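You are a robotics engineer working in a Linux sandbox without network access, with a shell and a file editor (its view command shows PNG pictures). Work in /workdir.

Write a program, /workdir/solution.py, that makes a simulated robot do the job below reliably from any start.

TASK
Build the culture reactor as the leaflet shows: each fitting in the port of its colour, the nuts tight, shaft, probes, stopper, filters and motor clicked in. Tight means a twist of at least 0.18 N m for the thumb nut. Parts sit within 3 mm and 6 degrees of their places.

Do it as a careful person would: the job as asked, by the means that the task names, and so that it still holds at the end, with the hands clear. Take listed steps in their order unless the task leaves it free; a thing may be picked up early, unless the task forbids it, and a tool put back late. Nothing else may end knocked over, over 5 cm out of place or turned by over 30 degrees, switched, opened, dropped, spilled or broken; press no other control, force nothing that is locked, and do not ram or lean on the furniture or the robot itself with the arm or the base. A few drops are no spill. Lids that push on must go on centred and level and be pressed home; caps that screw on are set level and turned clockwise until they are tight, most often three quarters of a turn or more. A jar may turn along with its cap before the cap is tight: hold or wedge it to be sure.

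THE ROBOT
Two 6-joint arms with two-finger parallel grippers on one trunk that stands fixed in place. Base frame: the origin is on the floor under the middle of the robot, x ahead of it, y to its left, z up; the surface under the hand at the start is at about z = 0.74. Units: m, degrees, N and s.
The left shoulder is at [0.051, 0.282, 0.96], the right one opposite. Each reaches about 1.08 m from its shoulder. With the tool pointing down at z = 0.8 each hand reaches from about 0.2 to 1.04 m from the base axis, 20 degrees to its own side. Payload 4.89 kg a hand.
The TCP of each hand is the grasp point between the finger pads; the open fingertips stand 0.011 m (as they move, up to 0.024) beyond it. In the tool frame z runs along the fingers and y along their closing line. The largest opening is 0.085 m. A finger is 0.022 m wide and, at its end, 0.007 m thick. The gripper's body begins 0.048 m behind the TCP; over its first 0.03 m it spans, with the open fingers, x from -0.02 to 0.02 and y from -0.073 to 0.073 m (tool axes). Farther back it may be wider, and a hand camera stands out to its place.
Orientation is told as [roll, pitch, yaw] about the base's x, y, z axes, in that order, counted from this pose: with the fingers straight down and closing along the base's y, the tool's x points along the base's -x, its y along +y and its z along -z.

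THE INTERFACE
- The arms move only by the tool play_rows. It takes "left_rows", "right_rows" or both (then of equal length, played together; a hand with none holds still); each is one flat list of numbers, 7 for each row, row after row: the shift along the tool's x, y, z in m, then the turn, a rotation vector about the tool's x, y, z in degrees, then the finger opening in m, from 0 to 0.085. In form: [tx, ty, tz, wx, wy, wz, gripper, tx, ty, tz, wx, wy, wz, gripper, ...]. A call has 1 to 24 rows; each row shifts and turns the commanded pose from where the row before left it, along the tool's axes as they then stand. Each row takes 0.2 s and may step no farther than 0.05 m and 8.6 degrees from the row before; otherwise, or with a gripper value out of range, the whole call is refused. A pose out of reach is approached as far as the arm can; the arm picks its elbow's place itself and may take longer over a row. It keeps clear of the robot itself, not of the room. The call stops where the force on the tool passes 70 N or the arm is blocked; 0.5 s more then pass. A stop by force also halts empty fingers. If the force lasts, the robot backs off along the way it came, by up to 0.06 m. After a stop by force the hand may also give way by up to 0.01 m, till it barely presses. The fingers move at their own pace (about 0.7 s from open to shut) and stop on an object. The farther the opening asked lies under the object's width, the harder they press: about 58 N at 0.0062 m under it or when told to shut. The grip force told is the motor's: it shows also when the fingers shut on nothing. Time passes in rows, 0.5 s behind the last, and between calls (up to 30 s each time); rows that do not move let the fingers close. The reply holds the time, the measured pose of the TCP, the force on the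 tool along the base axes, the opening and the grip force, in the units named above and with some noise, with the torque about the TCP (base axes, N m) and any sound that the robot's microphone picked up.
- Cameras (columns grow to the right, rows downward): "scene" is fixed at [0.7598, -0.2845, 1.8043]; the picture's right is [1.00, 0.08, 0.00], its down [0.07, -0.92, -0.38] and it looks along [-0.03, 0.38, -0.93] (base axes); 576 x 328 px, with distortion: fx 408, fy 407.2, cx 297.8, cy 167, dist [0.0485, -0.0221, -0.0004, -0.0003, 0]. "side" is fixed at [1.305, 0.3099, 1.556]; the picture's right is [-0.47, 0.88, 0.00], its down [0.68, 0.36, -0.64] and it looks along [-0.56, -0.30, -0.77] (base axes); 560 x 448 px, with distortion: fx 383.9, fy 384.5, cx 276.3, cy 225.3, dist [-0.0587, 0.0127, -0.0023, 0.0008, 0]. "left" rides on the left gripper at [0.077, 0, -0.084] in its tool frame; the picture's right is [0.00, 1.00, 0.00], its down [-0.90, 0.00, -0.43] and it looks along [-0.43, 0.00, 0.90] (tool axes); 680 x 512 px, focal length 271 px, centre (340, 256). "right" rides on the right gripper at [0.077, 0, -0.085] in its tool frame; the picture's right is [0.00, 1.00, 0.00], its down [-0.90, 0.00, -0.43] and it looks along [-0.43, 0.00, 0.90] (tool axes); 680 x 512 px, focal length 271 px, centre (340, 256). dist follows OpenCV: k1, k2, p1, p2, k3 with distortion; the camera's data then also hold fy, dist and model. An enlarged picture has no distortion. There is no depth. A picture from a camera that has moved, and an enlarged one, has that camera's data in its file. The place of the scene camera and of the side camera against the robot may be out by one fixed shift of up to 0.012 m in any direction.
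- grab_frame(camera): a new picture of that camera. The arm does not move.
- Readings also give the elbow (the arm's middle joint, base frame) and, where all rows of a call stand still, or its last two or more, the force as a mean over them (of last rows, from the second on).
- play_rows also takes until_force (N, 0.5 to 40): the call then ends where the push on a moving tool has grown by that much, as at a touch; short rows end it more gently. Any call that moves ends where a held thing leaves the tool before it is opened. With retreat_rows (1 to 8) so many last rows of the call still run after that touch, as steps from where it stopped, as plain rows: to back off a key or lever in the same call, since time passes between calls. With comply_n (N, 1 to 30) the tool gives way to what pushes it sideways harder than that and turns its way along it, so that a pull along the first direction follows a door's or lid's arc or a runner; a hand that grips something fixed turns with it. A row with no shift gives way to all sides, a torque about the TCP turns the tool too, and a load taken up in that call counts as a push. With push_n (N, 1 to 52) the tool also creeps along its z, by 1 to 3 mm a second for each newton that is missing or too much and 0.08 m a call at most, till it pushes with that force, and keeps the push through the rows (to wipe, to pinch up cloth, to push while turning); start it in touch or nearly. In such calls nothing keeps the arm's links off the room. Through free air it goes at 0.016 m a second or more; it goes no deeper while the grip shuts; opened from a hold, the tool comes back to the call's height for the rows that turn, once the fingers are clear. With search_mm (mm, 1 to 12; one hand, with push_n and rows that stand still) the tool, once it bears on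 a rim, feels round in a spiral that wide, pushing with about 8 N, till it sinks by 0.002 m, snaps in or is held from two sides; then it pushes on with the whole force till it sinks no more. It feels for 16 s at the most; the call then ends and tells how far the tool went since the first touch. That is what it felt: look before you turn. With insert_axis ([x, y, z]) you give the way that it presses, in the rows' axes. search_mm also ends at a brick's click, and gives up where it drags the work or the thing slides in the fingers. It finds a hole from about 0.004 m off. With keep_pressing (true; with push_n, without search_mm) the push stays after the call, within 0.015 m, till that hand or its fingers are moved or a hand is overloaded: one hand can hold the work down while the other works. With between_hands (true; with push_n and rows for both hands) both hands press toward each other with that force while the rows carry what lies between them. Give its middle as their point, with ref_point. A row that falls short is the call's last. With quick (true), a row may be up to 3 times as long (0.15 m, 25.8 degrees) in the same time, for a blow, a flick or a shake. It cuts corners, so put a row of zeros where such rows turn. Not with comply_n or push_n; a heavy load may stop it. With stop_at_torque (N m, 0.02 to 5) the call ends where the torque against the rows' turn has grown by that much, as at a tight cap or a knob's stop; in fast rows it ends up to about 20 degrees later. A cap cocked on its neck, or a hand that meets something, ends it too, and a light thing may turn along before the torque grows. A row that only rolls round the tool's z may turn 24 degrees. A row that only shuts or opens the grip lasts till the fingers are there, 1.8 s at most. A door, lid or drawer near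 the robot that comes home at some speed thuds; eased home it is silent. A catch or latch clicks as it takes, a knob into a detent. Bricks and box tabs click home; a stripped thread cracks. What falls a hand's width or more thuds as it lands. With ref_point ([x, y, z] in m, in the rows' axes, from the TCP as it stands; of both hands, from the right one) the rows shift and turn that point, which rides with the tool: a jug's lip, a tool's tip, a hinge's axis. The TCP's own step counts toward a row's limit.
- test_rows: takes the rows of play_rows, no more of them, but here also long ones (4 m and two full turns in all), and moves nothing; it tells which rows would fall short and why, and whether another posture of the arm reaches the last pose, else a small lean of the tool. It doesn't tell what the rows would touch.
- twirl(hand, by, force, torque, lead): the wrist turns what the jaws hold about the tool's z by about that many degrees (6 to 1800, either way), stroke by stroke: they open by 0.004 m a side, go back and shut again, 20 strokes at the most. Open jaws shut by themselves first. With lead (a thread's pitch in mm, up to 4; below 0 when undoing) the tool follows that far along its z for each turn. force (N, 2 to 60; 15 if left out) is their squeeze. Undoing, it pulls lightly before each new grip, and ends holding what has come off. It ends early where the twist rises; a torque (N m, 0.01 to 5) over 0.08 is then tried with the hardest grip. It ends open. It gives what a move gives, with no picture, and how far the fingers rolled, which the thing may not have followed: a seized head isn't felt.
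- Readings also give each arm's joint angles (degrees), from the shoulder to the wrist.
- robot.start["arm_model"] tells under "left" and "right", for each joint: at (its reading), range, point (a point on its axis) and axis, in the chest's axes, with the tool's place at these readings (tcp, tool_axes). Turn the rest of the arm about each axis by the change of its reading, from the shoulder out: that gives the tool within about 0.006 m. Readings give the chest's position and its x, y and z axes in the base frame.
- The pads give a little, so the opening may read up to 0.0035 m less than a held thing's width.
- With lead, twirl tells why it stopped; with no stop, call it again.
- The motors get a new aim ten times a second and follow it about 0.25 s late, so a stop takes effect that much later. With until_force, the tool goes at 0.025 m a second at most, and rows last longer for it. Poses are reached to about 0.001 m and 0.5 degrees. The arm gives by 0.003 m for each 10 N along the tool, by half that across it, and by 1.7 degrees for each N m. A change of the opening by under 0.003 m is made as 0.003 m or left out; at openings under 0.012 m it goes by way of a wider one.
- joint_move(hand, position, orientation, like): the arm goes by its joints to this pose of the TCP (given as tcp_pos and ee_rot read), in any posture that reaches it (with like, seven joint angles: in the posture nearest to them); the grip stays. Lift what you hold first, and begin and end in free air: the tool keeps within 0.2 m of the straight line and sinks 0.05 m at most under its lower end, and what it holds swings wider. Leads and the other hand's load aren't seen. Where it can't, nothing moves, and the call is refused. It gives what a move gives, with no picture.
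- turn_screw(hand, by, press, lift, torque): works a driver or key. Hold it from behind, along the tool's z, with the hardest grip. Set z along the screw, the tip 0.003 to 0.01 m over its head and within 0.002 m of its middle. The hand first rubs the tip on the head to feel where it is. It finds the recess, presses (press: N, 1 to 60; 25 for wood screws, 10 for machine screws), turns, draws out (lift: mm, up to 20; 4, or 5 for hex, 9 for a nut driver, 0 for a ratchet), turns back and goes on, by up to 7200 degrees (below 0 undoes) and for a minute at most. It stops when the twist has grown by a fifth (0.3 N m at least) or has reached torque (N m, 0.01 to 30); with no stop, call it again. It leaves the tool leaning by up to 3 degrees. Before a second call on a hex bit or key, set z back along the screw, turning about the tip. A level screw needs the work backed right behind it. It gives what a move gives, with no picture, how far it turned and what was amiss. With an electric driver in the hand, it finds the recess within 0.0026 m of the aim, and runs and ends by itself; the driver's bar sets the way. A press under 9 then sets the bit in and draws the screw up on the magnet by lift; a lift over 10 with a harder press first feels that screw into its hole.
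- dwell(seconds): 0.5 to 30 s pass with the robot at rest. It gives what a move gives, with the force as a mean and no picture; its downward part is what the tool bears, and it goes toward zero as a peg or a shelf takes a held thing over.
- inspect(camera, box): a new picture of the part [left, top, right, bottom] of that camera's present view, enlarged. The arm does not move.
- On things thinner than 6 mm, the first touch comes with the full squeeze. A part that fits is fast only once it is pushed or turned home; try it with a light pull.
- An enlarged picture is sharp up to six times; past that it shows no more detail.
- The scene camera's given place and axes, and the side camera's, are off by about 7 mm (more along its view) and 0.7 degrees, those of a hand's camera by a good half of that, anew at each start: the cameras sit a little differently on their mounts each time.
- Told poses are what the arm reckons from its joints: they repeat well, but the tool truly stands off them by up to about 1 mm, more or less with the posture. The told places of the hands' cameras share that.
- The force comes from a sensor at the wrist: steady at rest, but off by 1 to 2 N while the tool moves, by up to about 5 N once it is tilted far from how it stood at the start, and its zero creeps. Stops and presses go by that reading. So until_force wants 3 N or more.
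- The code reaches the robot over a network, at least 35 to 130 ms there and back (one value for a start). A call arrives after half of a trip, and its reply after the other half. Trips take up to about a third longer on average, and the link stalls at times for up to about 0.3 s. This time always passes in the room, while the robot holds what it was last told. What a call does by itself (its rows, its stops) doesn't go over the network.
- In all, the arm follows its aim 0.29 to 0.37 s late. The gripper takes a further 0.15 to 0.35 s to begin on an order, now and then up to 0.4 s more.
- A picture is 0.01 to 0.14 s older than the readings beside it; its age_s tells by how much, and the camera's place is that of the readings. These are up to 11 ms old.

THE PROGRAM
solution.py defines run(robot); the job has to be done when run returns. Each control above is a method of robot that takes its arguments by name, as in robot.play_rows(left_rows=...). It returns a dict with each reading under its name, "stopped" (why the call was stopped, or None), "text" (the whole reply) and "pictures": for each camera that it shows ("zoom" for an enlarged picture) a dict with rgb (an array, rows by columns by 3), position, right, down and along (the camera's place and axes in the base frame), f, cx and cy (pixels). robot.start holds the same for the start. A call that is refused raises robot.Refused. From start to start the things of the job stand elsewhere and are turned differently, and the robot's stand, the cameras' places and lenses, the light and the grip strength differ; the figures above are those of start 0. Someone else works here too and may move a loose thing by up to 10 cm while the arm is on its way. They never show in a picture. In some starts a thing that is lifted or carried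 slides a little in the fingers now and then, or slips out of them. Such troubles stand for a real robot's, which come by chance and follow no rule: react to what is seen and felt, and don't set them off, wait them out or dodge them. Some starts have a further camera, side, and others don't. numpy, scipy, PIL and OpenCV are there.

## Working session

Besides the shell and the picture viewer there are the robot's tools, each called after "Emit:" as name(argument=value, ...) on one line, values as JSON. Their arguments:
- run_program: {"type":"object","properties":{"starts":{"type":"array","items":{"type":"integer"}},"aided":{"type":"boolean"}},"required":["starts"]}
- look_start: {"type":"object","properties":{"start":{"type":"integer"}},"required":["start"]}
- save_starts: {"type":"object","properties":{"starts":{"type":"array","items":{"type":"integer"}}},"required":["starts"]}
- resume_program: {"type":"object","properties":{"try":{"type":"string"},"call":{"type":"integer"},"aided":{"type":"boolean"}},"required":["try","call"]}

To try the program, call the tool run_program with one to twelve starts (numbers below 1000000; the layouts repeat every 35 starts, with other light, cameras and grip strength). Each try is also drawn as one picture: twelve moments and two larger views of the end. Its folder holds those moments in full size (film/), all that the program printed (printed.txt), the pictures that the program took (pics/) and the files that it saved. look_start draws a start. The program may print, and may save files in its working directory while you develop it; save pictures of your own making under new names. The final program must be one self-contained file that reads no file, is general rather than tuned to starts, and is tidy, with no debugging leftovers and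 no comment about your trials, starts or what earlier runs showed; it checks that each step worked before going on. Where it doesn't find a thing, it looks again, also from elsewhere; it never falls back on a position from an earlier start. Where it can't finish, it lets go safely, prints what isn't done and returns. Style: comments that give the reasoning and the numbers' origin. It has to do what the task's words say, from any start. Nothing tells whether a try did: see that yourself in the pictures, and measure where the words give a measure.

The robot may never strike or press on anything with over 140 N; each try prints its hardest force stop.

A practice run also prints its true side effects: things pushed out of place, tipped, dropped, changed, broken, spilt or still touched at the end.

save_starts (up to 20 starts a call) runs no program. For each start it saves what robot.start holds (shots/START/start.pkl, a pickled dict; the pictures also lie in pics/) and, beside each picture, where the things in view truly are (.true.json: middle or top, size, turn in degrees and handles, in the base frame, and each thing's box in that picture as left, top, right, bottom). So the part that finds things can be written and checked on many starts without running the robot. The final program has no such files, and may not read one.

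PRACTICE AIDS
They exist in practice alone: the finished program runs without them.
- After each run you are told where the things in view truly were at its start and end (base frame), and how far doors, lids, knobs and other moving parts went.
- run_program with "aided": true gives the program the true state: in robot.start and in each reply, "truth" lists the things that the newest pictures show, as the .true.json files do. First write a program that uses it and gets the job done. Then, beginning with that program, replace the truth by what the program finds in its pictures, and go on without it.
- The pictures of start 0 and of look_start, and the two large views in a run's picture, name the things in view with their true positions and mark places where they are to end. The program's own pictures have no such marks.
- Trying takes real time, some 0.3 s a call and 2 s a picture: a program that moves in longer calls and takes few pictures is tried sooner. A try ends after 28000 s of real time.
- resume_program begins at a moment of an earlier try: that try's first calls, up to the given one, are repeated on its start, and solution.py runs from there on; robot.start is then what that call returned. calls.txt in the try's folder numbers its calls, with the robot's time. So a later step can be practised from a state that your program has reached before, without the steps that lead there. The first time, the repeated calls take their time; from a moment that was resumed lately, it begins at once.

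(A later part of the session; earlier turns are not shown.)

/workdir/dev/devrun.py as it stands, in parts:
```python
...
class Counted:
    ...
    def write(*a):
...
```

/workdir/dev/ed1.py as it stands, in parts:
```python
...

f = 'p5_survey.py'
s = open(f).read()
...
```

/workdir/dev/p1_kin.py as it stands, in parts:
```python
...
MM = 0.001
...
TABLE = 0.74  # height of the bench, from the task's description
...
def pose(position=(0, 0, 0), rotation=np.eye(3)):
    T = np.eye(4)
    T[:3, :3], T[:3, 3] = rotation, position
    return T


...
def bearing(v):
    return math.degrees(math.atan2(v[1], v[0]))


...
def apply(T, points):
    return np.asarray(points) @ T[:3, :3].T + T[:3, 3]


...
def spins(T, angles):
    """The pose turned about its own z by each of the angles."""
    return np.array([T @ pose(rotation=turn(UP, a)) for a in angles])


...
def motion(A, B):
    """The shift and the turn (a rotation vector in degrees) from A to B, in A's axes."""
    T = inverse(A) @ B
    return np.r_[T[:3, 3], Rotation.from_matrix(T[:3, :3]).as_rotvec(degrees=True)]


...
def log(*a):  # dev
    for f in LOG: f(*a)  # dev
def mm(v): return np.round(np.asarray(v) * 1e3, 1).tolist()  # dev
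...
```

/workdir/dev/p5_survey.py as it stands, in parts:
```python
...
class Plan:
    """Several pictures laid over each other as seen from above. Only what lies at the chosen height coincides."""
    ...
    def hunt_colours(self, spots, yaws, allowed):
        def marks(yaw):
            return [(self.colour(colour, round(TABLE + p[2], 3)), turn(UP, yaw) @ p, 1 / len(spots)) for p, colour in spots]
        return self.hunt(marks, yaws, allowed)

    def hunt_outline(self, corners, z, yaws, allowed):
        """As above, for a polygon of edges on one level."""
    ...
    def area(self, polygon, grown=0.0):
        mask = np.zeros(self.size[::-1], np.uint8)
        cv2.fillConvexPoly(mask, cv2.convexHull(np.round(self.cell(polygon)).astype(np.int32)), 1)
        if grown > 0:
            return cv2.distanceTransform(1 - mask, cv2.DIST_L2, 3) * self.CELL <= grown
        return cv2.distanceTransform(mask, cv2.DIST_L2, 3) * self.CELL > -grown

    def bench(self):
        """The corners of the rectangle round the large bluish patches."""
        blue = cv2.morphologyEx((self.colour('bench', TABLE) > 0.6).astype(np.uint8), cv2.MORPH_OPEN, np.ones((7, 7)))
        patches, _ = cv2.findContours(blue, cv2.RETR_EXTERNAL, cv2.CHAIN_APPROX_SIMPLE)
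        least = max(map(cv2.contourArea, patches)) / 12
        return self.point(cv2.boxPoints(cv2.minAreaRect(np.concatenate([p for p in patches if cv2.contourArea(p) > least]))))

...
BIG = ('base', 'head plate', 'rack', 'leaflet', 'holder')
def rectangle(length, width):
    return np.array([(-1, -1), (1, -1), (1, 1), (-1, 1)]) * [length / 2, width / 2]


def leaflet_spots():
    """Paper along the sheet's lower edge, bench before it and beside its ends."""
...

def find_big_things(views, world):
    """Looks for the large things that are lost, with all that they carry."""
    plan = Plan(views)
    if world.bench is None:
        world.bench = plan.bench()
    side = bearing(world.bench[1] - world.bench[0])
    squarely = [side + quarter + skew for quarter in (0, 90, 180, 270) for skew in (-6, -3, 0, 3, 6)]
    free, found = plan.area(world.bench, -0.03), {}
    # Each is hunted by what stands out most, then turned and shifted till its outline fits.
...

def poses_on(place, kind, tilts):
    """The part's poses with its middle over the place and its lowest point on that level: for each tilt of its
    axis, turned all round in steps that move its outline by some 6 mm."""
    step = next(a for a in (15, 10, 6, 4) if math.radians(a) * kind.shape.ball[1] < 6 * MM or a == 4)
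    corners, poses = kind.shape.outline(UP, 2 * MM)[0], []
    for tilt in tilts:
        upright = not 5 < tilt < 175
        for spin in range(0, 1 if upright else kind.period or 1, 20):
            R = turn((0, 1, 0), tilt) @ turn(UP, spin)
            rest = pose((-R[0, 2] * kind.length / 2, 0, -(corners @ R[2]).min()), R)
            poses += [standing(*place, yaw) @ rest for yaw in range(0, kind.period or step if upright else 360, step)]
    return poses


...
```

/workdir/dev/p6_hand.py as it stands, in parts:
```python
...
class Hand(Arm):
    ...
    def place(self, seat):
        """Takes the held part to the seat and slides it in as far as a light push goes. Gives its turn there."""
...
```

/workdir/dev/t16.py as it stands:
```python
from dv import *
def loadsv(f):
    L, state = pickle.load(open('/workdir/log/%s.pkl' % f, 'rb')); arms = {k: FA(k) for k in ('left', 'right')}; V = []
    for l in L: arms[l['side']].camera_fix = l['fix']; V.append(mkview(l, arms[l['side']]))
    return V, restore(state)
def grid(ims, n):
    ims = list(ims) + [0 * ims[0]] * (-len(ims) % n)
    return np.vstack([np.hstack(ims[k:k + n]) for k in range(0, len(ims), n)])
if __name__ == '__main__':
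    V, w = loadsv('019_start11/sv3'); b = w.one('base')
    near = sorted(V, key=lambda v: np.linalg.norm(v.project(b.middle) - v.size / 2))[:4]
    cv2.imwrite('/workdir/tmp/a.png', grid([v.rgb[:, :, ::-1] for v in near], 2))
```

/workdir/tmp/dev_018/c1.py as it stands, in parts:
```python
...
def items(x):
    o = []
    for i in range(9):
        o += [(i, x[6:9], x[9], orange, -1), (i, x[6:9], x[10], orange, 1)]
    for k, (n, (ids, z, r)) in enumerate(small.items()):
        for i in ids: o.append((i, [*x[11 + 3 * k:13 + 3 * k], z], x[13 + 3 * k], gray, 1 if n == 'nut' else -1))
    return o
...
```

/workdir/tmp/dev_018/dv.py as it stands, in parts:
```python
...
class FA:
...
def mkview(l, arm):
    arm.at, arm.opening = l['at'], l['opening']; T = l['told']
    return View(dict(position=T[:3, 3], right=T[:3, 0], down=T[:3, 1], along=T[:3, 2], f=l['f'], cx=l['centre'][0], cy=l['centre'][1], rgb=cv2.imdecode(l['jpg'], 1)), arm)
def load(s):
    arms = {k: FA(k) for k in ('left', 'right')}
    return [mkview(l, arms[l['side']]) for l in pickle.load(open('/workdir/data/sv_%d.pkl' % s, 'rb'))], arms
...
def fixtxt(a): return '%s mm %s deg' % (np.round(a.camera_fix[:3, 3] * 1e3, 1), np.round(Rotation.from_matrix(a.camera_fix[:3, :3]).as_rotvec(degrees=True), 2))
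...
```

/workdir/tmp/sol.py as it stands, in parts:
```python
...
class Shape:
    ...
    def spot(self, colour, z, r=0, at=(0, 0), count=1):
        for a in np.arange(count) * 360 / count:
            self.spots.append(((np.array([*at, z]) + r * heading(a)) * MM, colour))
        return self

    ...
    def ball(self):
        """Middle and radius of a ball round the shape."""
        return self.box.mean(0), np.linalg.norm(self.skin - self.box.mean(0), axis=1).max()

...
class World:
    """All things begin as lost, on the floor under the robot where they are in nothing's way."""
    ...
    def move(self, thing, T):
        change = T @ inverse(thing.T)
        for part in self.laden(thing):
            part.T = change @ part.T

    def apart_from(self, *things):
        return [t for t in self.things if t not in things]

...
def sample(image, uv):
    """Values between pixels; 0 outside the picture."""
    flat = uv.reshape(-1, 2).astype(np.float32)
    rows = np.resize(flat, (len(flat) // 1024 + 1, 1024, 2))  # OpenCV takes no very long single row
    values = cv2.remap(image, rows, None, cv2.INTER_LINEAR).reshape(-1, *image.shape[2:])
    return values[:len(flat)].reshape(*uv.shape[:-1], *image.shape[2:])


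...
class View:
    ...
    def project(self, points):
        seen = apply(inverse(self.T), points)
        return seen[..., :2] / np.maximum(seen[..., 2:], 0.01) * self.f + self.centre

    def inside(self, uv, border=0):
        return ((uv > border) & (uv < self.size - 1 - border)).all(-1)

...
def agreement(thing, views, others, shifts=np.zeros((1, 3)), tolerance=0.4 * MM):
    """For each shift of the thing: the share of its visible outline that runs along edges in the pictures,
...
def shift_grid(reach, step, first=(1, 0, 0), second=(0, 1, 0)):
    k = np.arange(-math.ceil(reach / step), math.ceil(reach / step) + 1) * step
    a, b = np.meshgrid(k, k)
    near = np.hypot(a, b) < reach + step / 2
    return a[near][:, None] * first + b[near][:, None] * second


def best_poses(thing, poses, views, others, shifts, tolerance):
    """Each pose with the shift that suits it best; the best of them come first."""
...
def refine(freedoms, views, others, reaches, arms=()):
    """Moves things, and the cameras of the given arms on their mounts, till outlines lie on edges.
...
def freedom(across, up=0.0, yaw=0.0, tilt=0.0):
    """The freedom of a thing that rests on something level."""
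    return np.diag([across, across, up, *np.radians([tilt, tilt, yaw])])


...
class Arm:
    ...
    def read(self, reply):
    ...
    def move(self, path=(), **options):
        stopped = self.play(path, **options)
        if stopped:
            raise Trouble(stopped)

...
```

View /workdir/tmp/a.png

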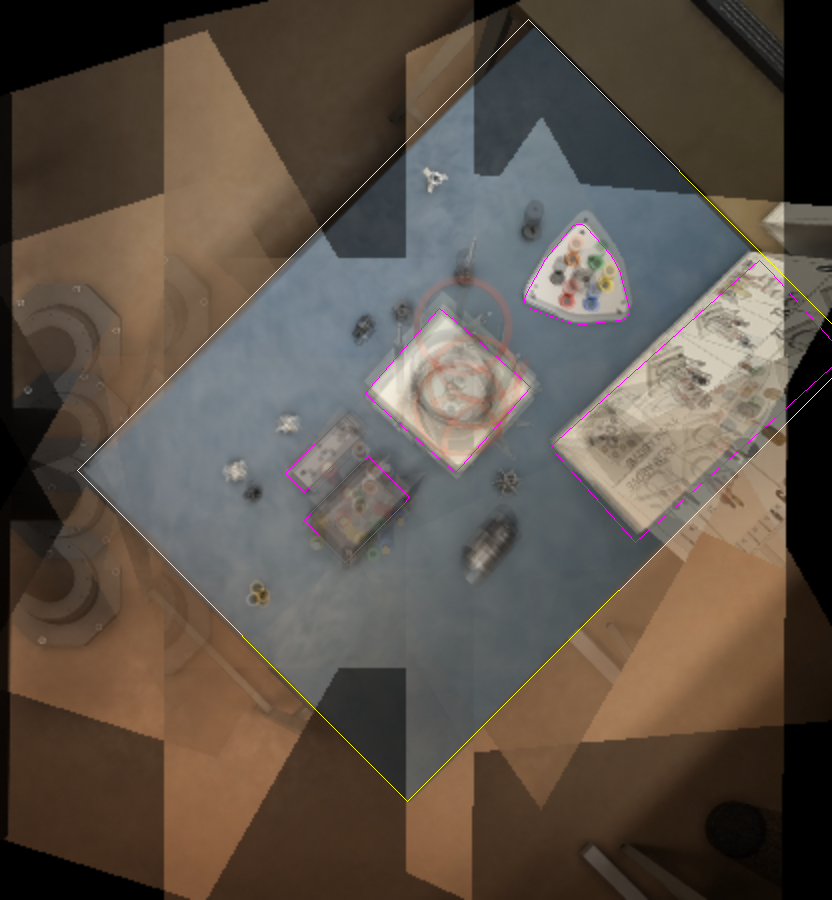

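```bash
cd /workdir/dev; cat > ed.py <<'E'
f = 'p5_survey.py'
s = open(f).read()
a, b = s.index('def find_big_things('), s.index('def poses_on(')
s = s[:a] + '''def hunt_big_things(views, world, lost):
    """Finds the large things roughly. Gives each in one piece with all that it carries."""
    plan, side = Plan(views), bearing(world.bench[1] - world.bench[0])
    squarely = [side + quarter + skew for quarter in (0, 90, 180, 270) for skew in (-6, -3, 0, 3, 6)]
    free, wholes = plan.area(world.bench, -0.03), []
    for thing in world.apart_from(*lost):
        if thing.name in BIG:
            free[plan.area(thing.skin, 0.005)] = False
    # Each is hunted by what stands out most, then turned and shifted till its outline fits.
    for thing in lost:
        whole, others = world.whole(thing)
        spots = [spot for spot in whole.shape.spots if spot[1] != 'black']
        if thing.name == 'leaflet':
            T, yaws, reach = plan.hunt_colours(leaflet_spots(), squarely, free), (-1.5, 0, 1.5), 12 * MM
        elif len(spots) < 12:
            low, high = thing.shape.box
            T = plan.hunt_outline(rectangle(*(high - low)[:2]), TABLE + high[2], range(0, 180, 4), free)
            yaws, reach = (-2, 0, 2, 178, 180, 182), 6 * MM
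        else:
            T = plan.hunt_colours(spots, range(0, 360, 6), free)
            yaws, reach = (range(0, 360, 5), 2 * MM) if thing.name == 'base' else ((-4, 0, 4), 6 * MM)
        near = [view for view in views if view.inside(view.project(apply(T, whole.shape.ball[0])))]
        others = [t for t in others if not t.lost]
        whole.T = best_poses(whole, spins(T, yaws), near, others, shift_grid(reach, 2 * MM), 2 * MM)[0]
        world.move(thing, whole.T)
        thing.lost = False
        wholes.append(whole)
        free[plan.area(whole.skin, 0.01)] = False
    return wholes


def align_cameras(views, things):
    """Finds roughly how far the two cameras sit aside on their mounts: by as much as makes all pictures show
    each thing in one place. An offset of the camera shows as the opposite shift of the thing."""
    step, arms = 2 * MM, list({view.arm: None for view in views})
    field = np.mgrid[:1, -18:19, -18:19][::-1].reshape(3, -1).T * step
    asides, shifts = shift_grid(0.018, step), shift_grid(0.016, step)
    unlikely = 0.01 * (np.linalg.norm(asides, axis=1) / 0.005) ** 2  # against metres of outline that fit
    total = -np.add.outer(unlikely, unlikely)
    for thing in things:
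        scores = {arm: np.zeros((len(shifts), len(asides)), np.float32) for arm in arms}
        for view in views:
            score, length = agreement(thing, [view], [t for t in things if t is not thing], field, step)
            seen = shifts[:, None] - asides @ view.T[:3, :3].T
            scores[view.arm] += sample(np.float32(length * score.reshape(37, 37)), seen[..., :2] / step + 18)
        total += functools.reduce(np.maximum, map(np.add.outer, *scores.values()))
    for arm, k in zip(arms, np.unravel_index(total.argmax(), total.shape)):
        arm.camera_fix = arm.camera_fix @ pose(asides[k])


def find_big_things(views, world):
    """Checks the large things, and looks for those that are lost."""
    things = [world.one(name) for name in BIG if not world.one(name).carrier]
    for thing in things:
        if not thing.lost and thing.name != 'leaflet':
            whole, others = world.whole(thing)
            score, length = agreement(whole, views, others, tolerance=1.5 * MM)
            log('  check', thing.name, '%.2f' % score[0], mm(length))  # dev
            thing.lost = score[0] < 0.2
    lost = [thing for thing in things if thing.lost]
    if world.bench is None:
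        world.bench = Plan(views).bench()
        align_cameras(views, [whole for whole in hunt_big_things(views, world, lost) if whole.name != 'leaflet'])
        world.bench = Plan(views).bench()
    wholes = hunt_big_things(views, world, lost)
    arms = [] if len(lost) < len(BIG) else list({view.arm: None for view in views})  # few things tell too little
    reaches = (6 * MM, 4 * MM, 2.5 * MM, 1.5 * MM, 1 * MM)
    refine({whole: freedom(5 * MM, yaw=3) for whole in wholes}, views, [], reaches, arms)
    for thing, whole in zip(lost, wholes):
        world.move(thing, whole.T)


''' + s[b:]
open(f, 'w').write(s)
E
./py ed.py; cat > t21.py <<'E'
"""camera alignment: with extra mount errors the result must be the same"""
from t16 import *
import p1_kin, p5_survey
cv2.setNumThreads(1); rng = np.random.default_rng(1)
for tag in sys.argv[1:]:
    L = pickle.load(open('/workdir/log/%s/sv1.pkl' % tag, 'rb')); L = L[0] if isinstance(L, tuple) else L; out = []; t0 = time.process_time()
    for n in range(3):
        arms = {k: FA(k) for k in ('left', 'right')}; V = [mkview(l, arms[l['side']]) for l in L]
        if n:
            err = {k: ref[k] @ pose(rng.normal(0, .0055, 3), Rotation.from_rotvec(rng.normal(0, .55, 3), degrees=True).as_matrix()) for k in arms}
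            for v in V: v.told = v.told @ err[v.arm.side]
        w = World(); find_big_things(V, w); P = [w.one(k).T for k in BIG]
        if not n: ref = {k: a.camera_fix for k, a in arms.items()}; P0 = P; out.append([fixtxt(a) for a in arms.values()])
        else: out.append(['%.0f/%.0f' % (np.linalg.norm(motion(A, B)[:3]) * 1e3, abs(motion(A, B)[5])) for A, B in zip(P0, P)])
    print(tag, 'cpu %.0f' % ((time.process_time() - t0) / 3), *out, flush=True)
E
(timeout 500 ./py t21.py 022_start23 022_start21 019_start22 020_start17 > ../tmp/a.txt 2>&1 &); timeout 500 ./py t21.py 019_start11 020_start20 018_start0 019_start7 > ../tmp/b.txt 2>&1; sleep 10; cat ../tmp/a.txt ../tmp/b.txt | tr -d "'"
```

```text
022_start23 cpu 6 [[6.7 3.9 6.2] mm [ 0.24  0.48 -0.03] deg, [4.9 2.8 8.3] mm [ 0.2  -0.95 -0.73] deg] [1/0, 1/0, 1/0, 6/0, 1/0] [1/0, 1/0, 1/0, 8/0, 1/0]
022_start21 cpu 5 [[ 2.3 -3.5  2.2] mm [-0.36  0.47  0.41] deg, [-1.2  3.3  0.4] mm [-0.24  0.31  0.1 ] deg] [0/0, 0/0, 0/0, 4/0, 0/0] [0/0, 0/0, 0/0, 0/0, 0/0]
019_start22 cpu 5 [[ 1.4 -0.5 -0.7] mm [0.52 0.3  0.11] deg, [ 1.9 -1.4 -4.2] mm [ 0.    0.33 -0.06] deg] [0/0, 0/0, 0/0, 0/0, 0/0] [0/0, 0/0, 0/0, 5/0, 0/0]
020_start17 cpu 5 [[ 1.   2.3 -6.1] mm [ 0.1   0.24 -0.15] deg, [ 4.5 -3.6  7.2] mm [-0.23  0.53  0.18] deg] [0/0, 0/0, 0/0, 5/0, 0/0] [0/0, 1/0, 0/0, 1/0, 0/0]
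019_start11 cpu 6 [[2.4 3.9 6.8] mm [ 0.07 -0.41  0.11] deg, [ 0.7  0.9 -9.3] mm [0.05 0.32 0.08] deg] [0/0, 0/0, 0/0, 2/0, 0/0] [0/0, 0/0, 0/0, 2/0, 0/0]
020_start20 cpu 6 [[2.  4.6 3.4] mm [ 0.    0.04 -0.05] deg, [ 1.3 -3.5  4.6] mm [ 0.1  -0.16 -0.09] deg] [0/0, 0/0, 0/0, 0/0, 0/0] [0/0, 0/0, 0/0, 0/0, 0/0]
018_start0 cpu 5 [[ 2.3 -6.6 -0.4] mm [-0.15  0.31 -0.32] deg, [ 2.7 -0.8  1. ] mm [ 0.31  0.21 -0.03] deg] [0/0, 0/0, 0/0, 0/0, 0/0] [0/0, 0/0, 0/0, 0/0, 0/0]
019_start7 cpu 6 [[0.1 5.9 6.4] mm [ 0.26 -0.02 -0.23] deg, [-2.6  5.3  9.1] mm [ 0.31 -0.29  0.2 ] deg] [0/0, 0/0, 0/0, 0/0, 0/0] [0/0, 0/0, 1/0, 0/0, 0/0]
```

```bash
cd /workdir/dev; ls -la; wc -l p*.py; cat devrun.py; cat build.py; cat head.txt
```

```text
total 404
drwxr-xr-x  4 agent agent  4096 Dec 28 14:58 .
drwxr-xr-x 10 agent agent  4096 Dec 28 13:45 ..
drwxr-xr-x  2 agent agent  4096 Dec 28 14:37 __pycache__
drwxr-xr-x  2 agent agent  4096 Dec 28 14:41 bak1
-rw-r--r--  1 agent agent   715 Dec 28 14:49 build.py
-rw-r--r--  1 agent agent  2454 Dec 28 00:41 c1.py
-rw-r--r--  1 agent agent  3141 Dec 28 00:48 c2.py
-rw-r--r--  1 agent agent  1064 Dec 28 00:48 c3.py
-rw-r--r--  1 agent agent   900 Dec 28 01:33 c4.py
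-rw-r--r--  1 agent agent  1486 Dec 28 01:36 d_survey.py
-rw-r--r--  1 agent agent  5631 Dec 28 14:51 devrun.py
-rw-r--r--  1 agent agent  1911 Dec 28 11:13 dv.py
-rw-r--r--  1 agent agent  1013 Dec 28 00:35 e1.py
-rw-r--r--  1 agent agent  3310 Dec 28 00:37 e2.py
-rw-r--r--  1 agent agent  2931 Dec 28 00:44 e3.py
-rw-r--r--  1 agent agent  2428 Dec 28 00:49 e4.py
-rw-r--r--  1 agent agent  2909 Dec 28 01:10 e5.py
-rw-r--r--  1 agent agent  3227 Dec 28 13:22 e6.py
-rw-r--r--  1 agent agent  2105 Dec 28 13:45 e7.py
-rw-r--r--  1 agent agent  4263 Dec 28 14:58 ed.py
-rw-r--r--  1 agent agent 11515 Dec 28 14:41 ed1.py
-rw-r--r--  1 agent agent  1530 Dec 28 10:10 fake.py
-rw-r--r--  1 agent agent   467 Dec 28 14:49 head.txt
-rwxr-xr-x  1 agent agent    80 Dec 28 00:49 last.sh
-rw-r--r--  1 agent agent  3961 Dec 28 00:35 lib0.py
-rw-r--r--  1 agent agent  3044 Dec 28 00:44 lib1.py
-rw-r--r--  1 agent agent   875 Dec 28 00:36 mont.py
-rw-r--r--  1 agent agent 15945 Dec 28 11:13 old_p6.txt
-rw-r--r--  1 agent agent 13147 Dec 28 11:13 old_p7.txt
-rw-r--r--  1 agent agent  6731 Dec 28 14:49 p1_kin.py
-rw-r--r--  1 agent agent 22304 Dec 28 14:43 p2_world.py
-rw-r--r--  1 agent agent 10213 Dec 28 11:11 p3_vision.py
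-rw-r--r--  1 agent agent 10615 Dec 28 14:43 p4_arm.py
-rw-r--r--  1 agent agent 18161 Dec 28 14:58 p5_survey.py
-rw-r--r--  1 agent agent 27720 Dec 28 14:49 p6_hand.py
-rw-r--r--  1 agent agent 22350 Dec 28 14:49 p7_job.py
-rwxr-xr-x  1 agent agent   124 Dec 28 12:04 py
-rwxr-xr-x  1 agent agent   299 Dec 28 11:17 rep.sh
-rw-r--r--  1 agent agent   252 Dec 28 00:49 showlog.py
-rw-r--r--  1 agent agent  1453 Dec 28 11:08 side.py
-rw-r--r--  1 agent agent   132 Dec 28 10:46 sub.py
-rw-r--r--  1 agent agent  1068 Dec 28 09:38 t1.py
-rw-r--r--  1 agent agent  1867 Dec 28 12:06 t10.py
-rw-r--r--  1 agent agent  1733 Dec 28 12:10 t11.py
-rw-r--r--  1 agent agent   632 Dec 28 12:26 t12.py
-rw-r--r--  1 agent agent   809 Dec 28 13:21 t13.py
-rw-r--r--  1 agent agent  1161 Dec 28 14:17 t14.py
-rw-r--r--  1 agent agent  1179 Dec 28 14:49 t15.py
-rw-r--r--  1 agent agent   677 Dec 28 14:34 t16.py
-rw-r--r--  1 agent agent  1505 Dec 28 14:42 t17.py
-rw-r--r--  1 agent agent   639 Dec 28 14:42 t18.py
-rw-r--r--  1 agent agent  1092 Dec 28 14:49 t19.py
-rw-r--r--  1 agent agent  1397 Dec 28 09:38 t2.py
-rw-r--r--  1 agent agent   705 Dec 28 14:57 t20.py
-rw-r--r--  1 agent agent  1084 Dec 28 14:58 t21.py
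-rw-r--r--  1 agent agent  1876 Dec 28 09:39 t3.py
-rw-r--r--  1 agent agent  1196 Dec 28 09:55 t4.py
-rw-r--r--  1 agent agent  1154 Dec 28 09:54 t5.py
-rw-r--r--  1 agent agent   415 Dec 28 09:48 t6.py
-rw-r--r--  1 agent agent  2503 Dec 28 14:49 t7.py
-rw-r--r--  1 agent agent  1413 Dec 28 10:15 t8.py
-rw-r--r--  1 agent agent   675 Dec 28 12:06 t9.py
-rw-r--r--  1 agent agent   273 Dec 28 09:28 tr.py
-rw-r--r--  1 agent agent  2014 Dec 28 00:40 vis0.py
   178 p1_kin.py
   459 p2_world.py
   199 p3_vision.py
   190 p4_arm.py
   326 p5_survey.py
   468 p6_hand.py
   396 p7_job.py
  2216 total
"""dev wrapper: log to file, overlays, checkpoints"""
import faulthandler, os, pickle, sys, time, traceback, glob, resource
import p1_kin
from p7_job import *
from dv import overlay, pack
cv2.setNumThreads(1); np.set_printoptions(precision=2, suppress=True)
class Counted:
    truth = []; p = 0
    def dropped(s, f, k):
        """dev only: lets a carried part fall, to test the recovery"""
        h = next(h for h in s.job.hands if h.side + '_rows' in k); key = h.side + '_rows'
        if not h.held: s.left = None; return
        if s.left is None: s.left = s.rng.uniform(.08, .4) if s.rng.random() < s.p and h.held not in s.fell else 9
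        if 'until_force' in k or 'push_n' in k: return
        rows = np.reshape(k[key], (-1, 7)).copy()
        for i, r in enumerate(rows):
            s.left -= np.linalg.norm(r[:3])
            if s.left < 0:
                rows = rows[:i + 3]; rows[i:, 6] = min(h.held.kind.width + .012, .085); s.fell.append(h.held); s.left = None
                f(**{key: rows.ravel().tolist()}); s.n += 1; r = dict(f(**{key: [0, 0, 0, 0, 0, 0, 0] * 3})); r['stopped'] = 'INDUCED: the held thing left the tool'
                return r
    def __init__(s, robot, n=0): s.r, s.n, s.start, s.Refused, s.t = robot, n, robot.start, robot.Refused, robot.start.get('t', 0)
    def __getattr__(s, name):
        f = getattr(s.r, name)
        def call(**k):
            s.n += 1; r = s.dropped(f, k) if name == 'play_rows' and s.p else None; r = r or f(**k); s.t = r.get('t', s.t); s.truth = r.get('truth') or s.truth
            h = [l for l in r.get('text', '').split('\n') if 'heard' in l]
            if h: p1_kin.log('    ', *h)
            return r
        return call
def fresh(job):
    for h in job.hands: h.shunned = []; h.pressed = []
    for t in job.world.things:
        if t.name in KINDS: t.kind = KINDS[t.name]; t.shape = t.kind.shape
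        if t.name == 'base': t.shape = base_shape()
        if t.name == 'rack': t.shape = rack_shape()
    job.__dict__.setdefault('done', {})
def nut_test(job, R):
    h = job.builder
    for nut in job.world.named('thumb nut'):
        grasp = pose((0, 0, 7 * MM + tip_length(nut.kind.width)), FINGERS_DOWN)
        frames = spins(nut.T, ALL_ROUND); frames = frames[np.abs(h.linkage.joints(frames @ grasp)[0][:, 5]) < 2.3]
        T = h.stance(frames, grasp, .034, .03, nut) @ grasp
        h.go(raised(T, .025), grip=.034); h.steer(raised(T, .012)); h.steer(T); h.move(grip=0, still=3); out = []; A = h.at
        for k in range(14):
            h.play([h.aim @ pose(rotation=turn(UP, 1))], still=2); out.append('%.1f:%.2f' % (motion(A, h.at)[5], -h.torque[2]))
            if -h.torque[2] > .3: break
        p1_kin.log('NUT', *out); h.move(grip=.034, still=2); h.rise(.04)
def main(robot, limit=4000, resume=None, last=99, after=None, hooks={}, drops=0, seed=0):
    faulthandler.dump_traceback_later(limit, exit=True)
    tag = os.path.basename(os.getcwd()); d = '/workdir/log/%s' % tag; os.makedirs(d, exist_ok=True); f = open(d + '/log.txt', 'w'); R = Counted(robot); count = [0]
    def write(*a):
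        out = []
        for x in a:
            if isinstance(x, tuple) and len(x) == 2 and isinstance(x[1], View):
                count[0] += 1; out.append('#%d' % count[0])
                c = [t for t in R.truth if t['name'].endswith(x[0].name)]
                if c and x is a[-1]:
                    part = job.world.one(x[0].name); mid = apply(x[0].T, part.shape.ball[0])
                    t = min(c, key=lambda t: np.linalg.norm(t['centre'] - mid)); out.append('true-seen %s tilt %s' % (mm(t['centre'] - mid), t['tilt']))
                im = overlay(x[1], [x[0]], [t for t in job.world.things if t.name != x[0].name]); cv2.imwrite('%s/%03d.jpg' % (d, count[0]), im, [1, 85])
                pickle.dump((a[0], x[0].name, x[0].T, pack(x[1]), state(), R.truth), open('%s/v%03d.pkl' % (d, count[0]), 'wb'))
            elif isinstance(x, list) and x and isinstance(x[0], View):
                pickle.dump(([pack(v) for v in x], state()), open('%s/sv%d.pkl' % (d, job.surveys), 'wb'))
            else: out.append(str(x))
        print('%d/%.0fs' % (R.n, R.t), *out, file=f, flush=True)
    def state(): return [(t.name, t.T, t.lost, t.carrier and job.world.things.index(t.carrier)) for t in job.world.things]
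    def attach(r):
        job.robot = r
        for h in job.hands: h.robot = r
    p1_kin.LOG[:] = [write]; first = 0
    if resume:
        job, first, R.n = pickle.load(open('/workdir/log/%s.pkl' % resume, 'rb')); fresh(job); attach(R)
    else: job = Job(R)
    import random; R.job, R.p, R.rng, R.fell, R.left = job, drops, random.Random(tag + str(seed)), [], None
    try:
        for k, stage in list(enumerate(job.stages()))[first:last + 1]:
            write('== stage', k, getattr(stage, 'args', [''])[0], 'cpu %.0f' % time.process_time())
            try: stage()
            except Trouble as e:
                write('FAILED', e)
                if not drops or k < 6: raise
                for h in job.hands:
                    if h.held: job.put_down(h)
                for t in job.world.things:
                    if t.lost: t.lost, t.carrier, t.T = False, job.world.things[0], np.eye(4); job.fitted.append(t)
            if k in hooks: hooks[k](job, R)
            attach(None); pickle.dump((job, k + 1, R.n), open('%s/%d.pkl' % (d, k + 1), 'wb')); attach(R)
        if after: after(job, R)
        if last == 99: job.stand_back(); write('DONE')
    except Exception: write(traceback.format_exc()[-900:])
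    write('end cpu %.0f mem %d' % (time.process_time(), resource.getrusage(0).ru_maxrss / 1024))
"""concatenates the modules into solution.py"""
import re, sys
HEAD = open('/workdir/dev/head.txt').read()
parts = []
for name in 'p1_kin p2_world p3_vision p4_arm p5_survey p6_hand p7_job'.split():
    lines = [l for l in open('/workdir/dev/%s.py' % name).read().split('\n') if not l.endswith('# dev') and not re.match(r'from p\d_', l)]
    parts.append('\n'.join(lines).strip('\n'))
text = HEAD + '\n\n\n'.join(parts) + '\n'
text = re.sub(r'\n{4,}', '\n\n\n', text)
assert not re.search(r'\blog\(\'|\bmm\(|\bdm\(', text)
compile(text, 'solution.py', 'exec')
open(sys.argv[1] if sys.argv[1:] else '/workdir/solution.py', 'w').write(text); print(text.count('\n'), 'lines, longest', max(map(len, text.split('\n'))))
"""Builds the culture reactor in the order of its leaflet.

The program keeps a model of everything on the bench. It finds the things by fitting their outlines to pictures of
the hand cameras, and plans each grasp and move against the model. One arm builds; the other only hands over what
lies out of reach. Each part is measured before it is gripped, again in the fingers and once more in its seat, and
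whatever has been moved or has slipped is looked for anew.
"""
```

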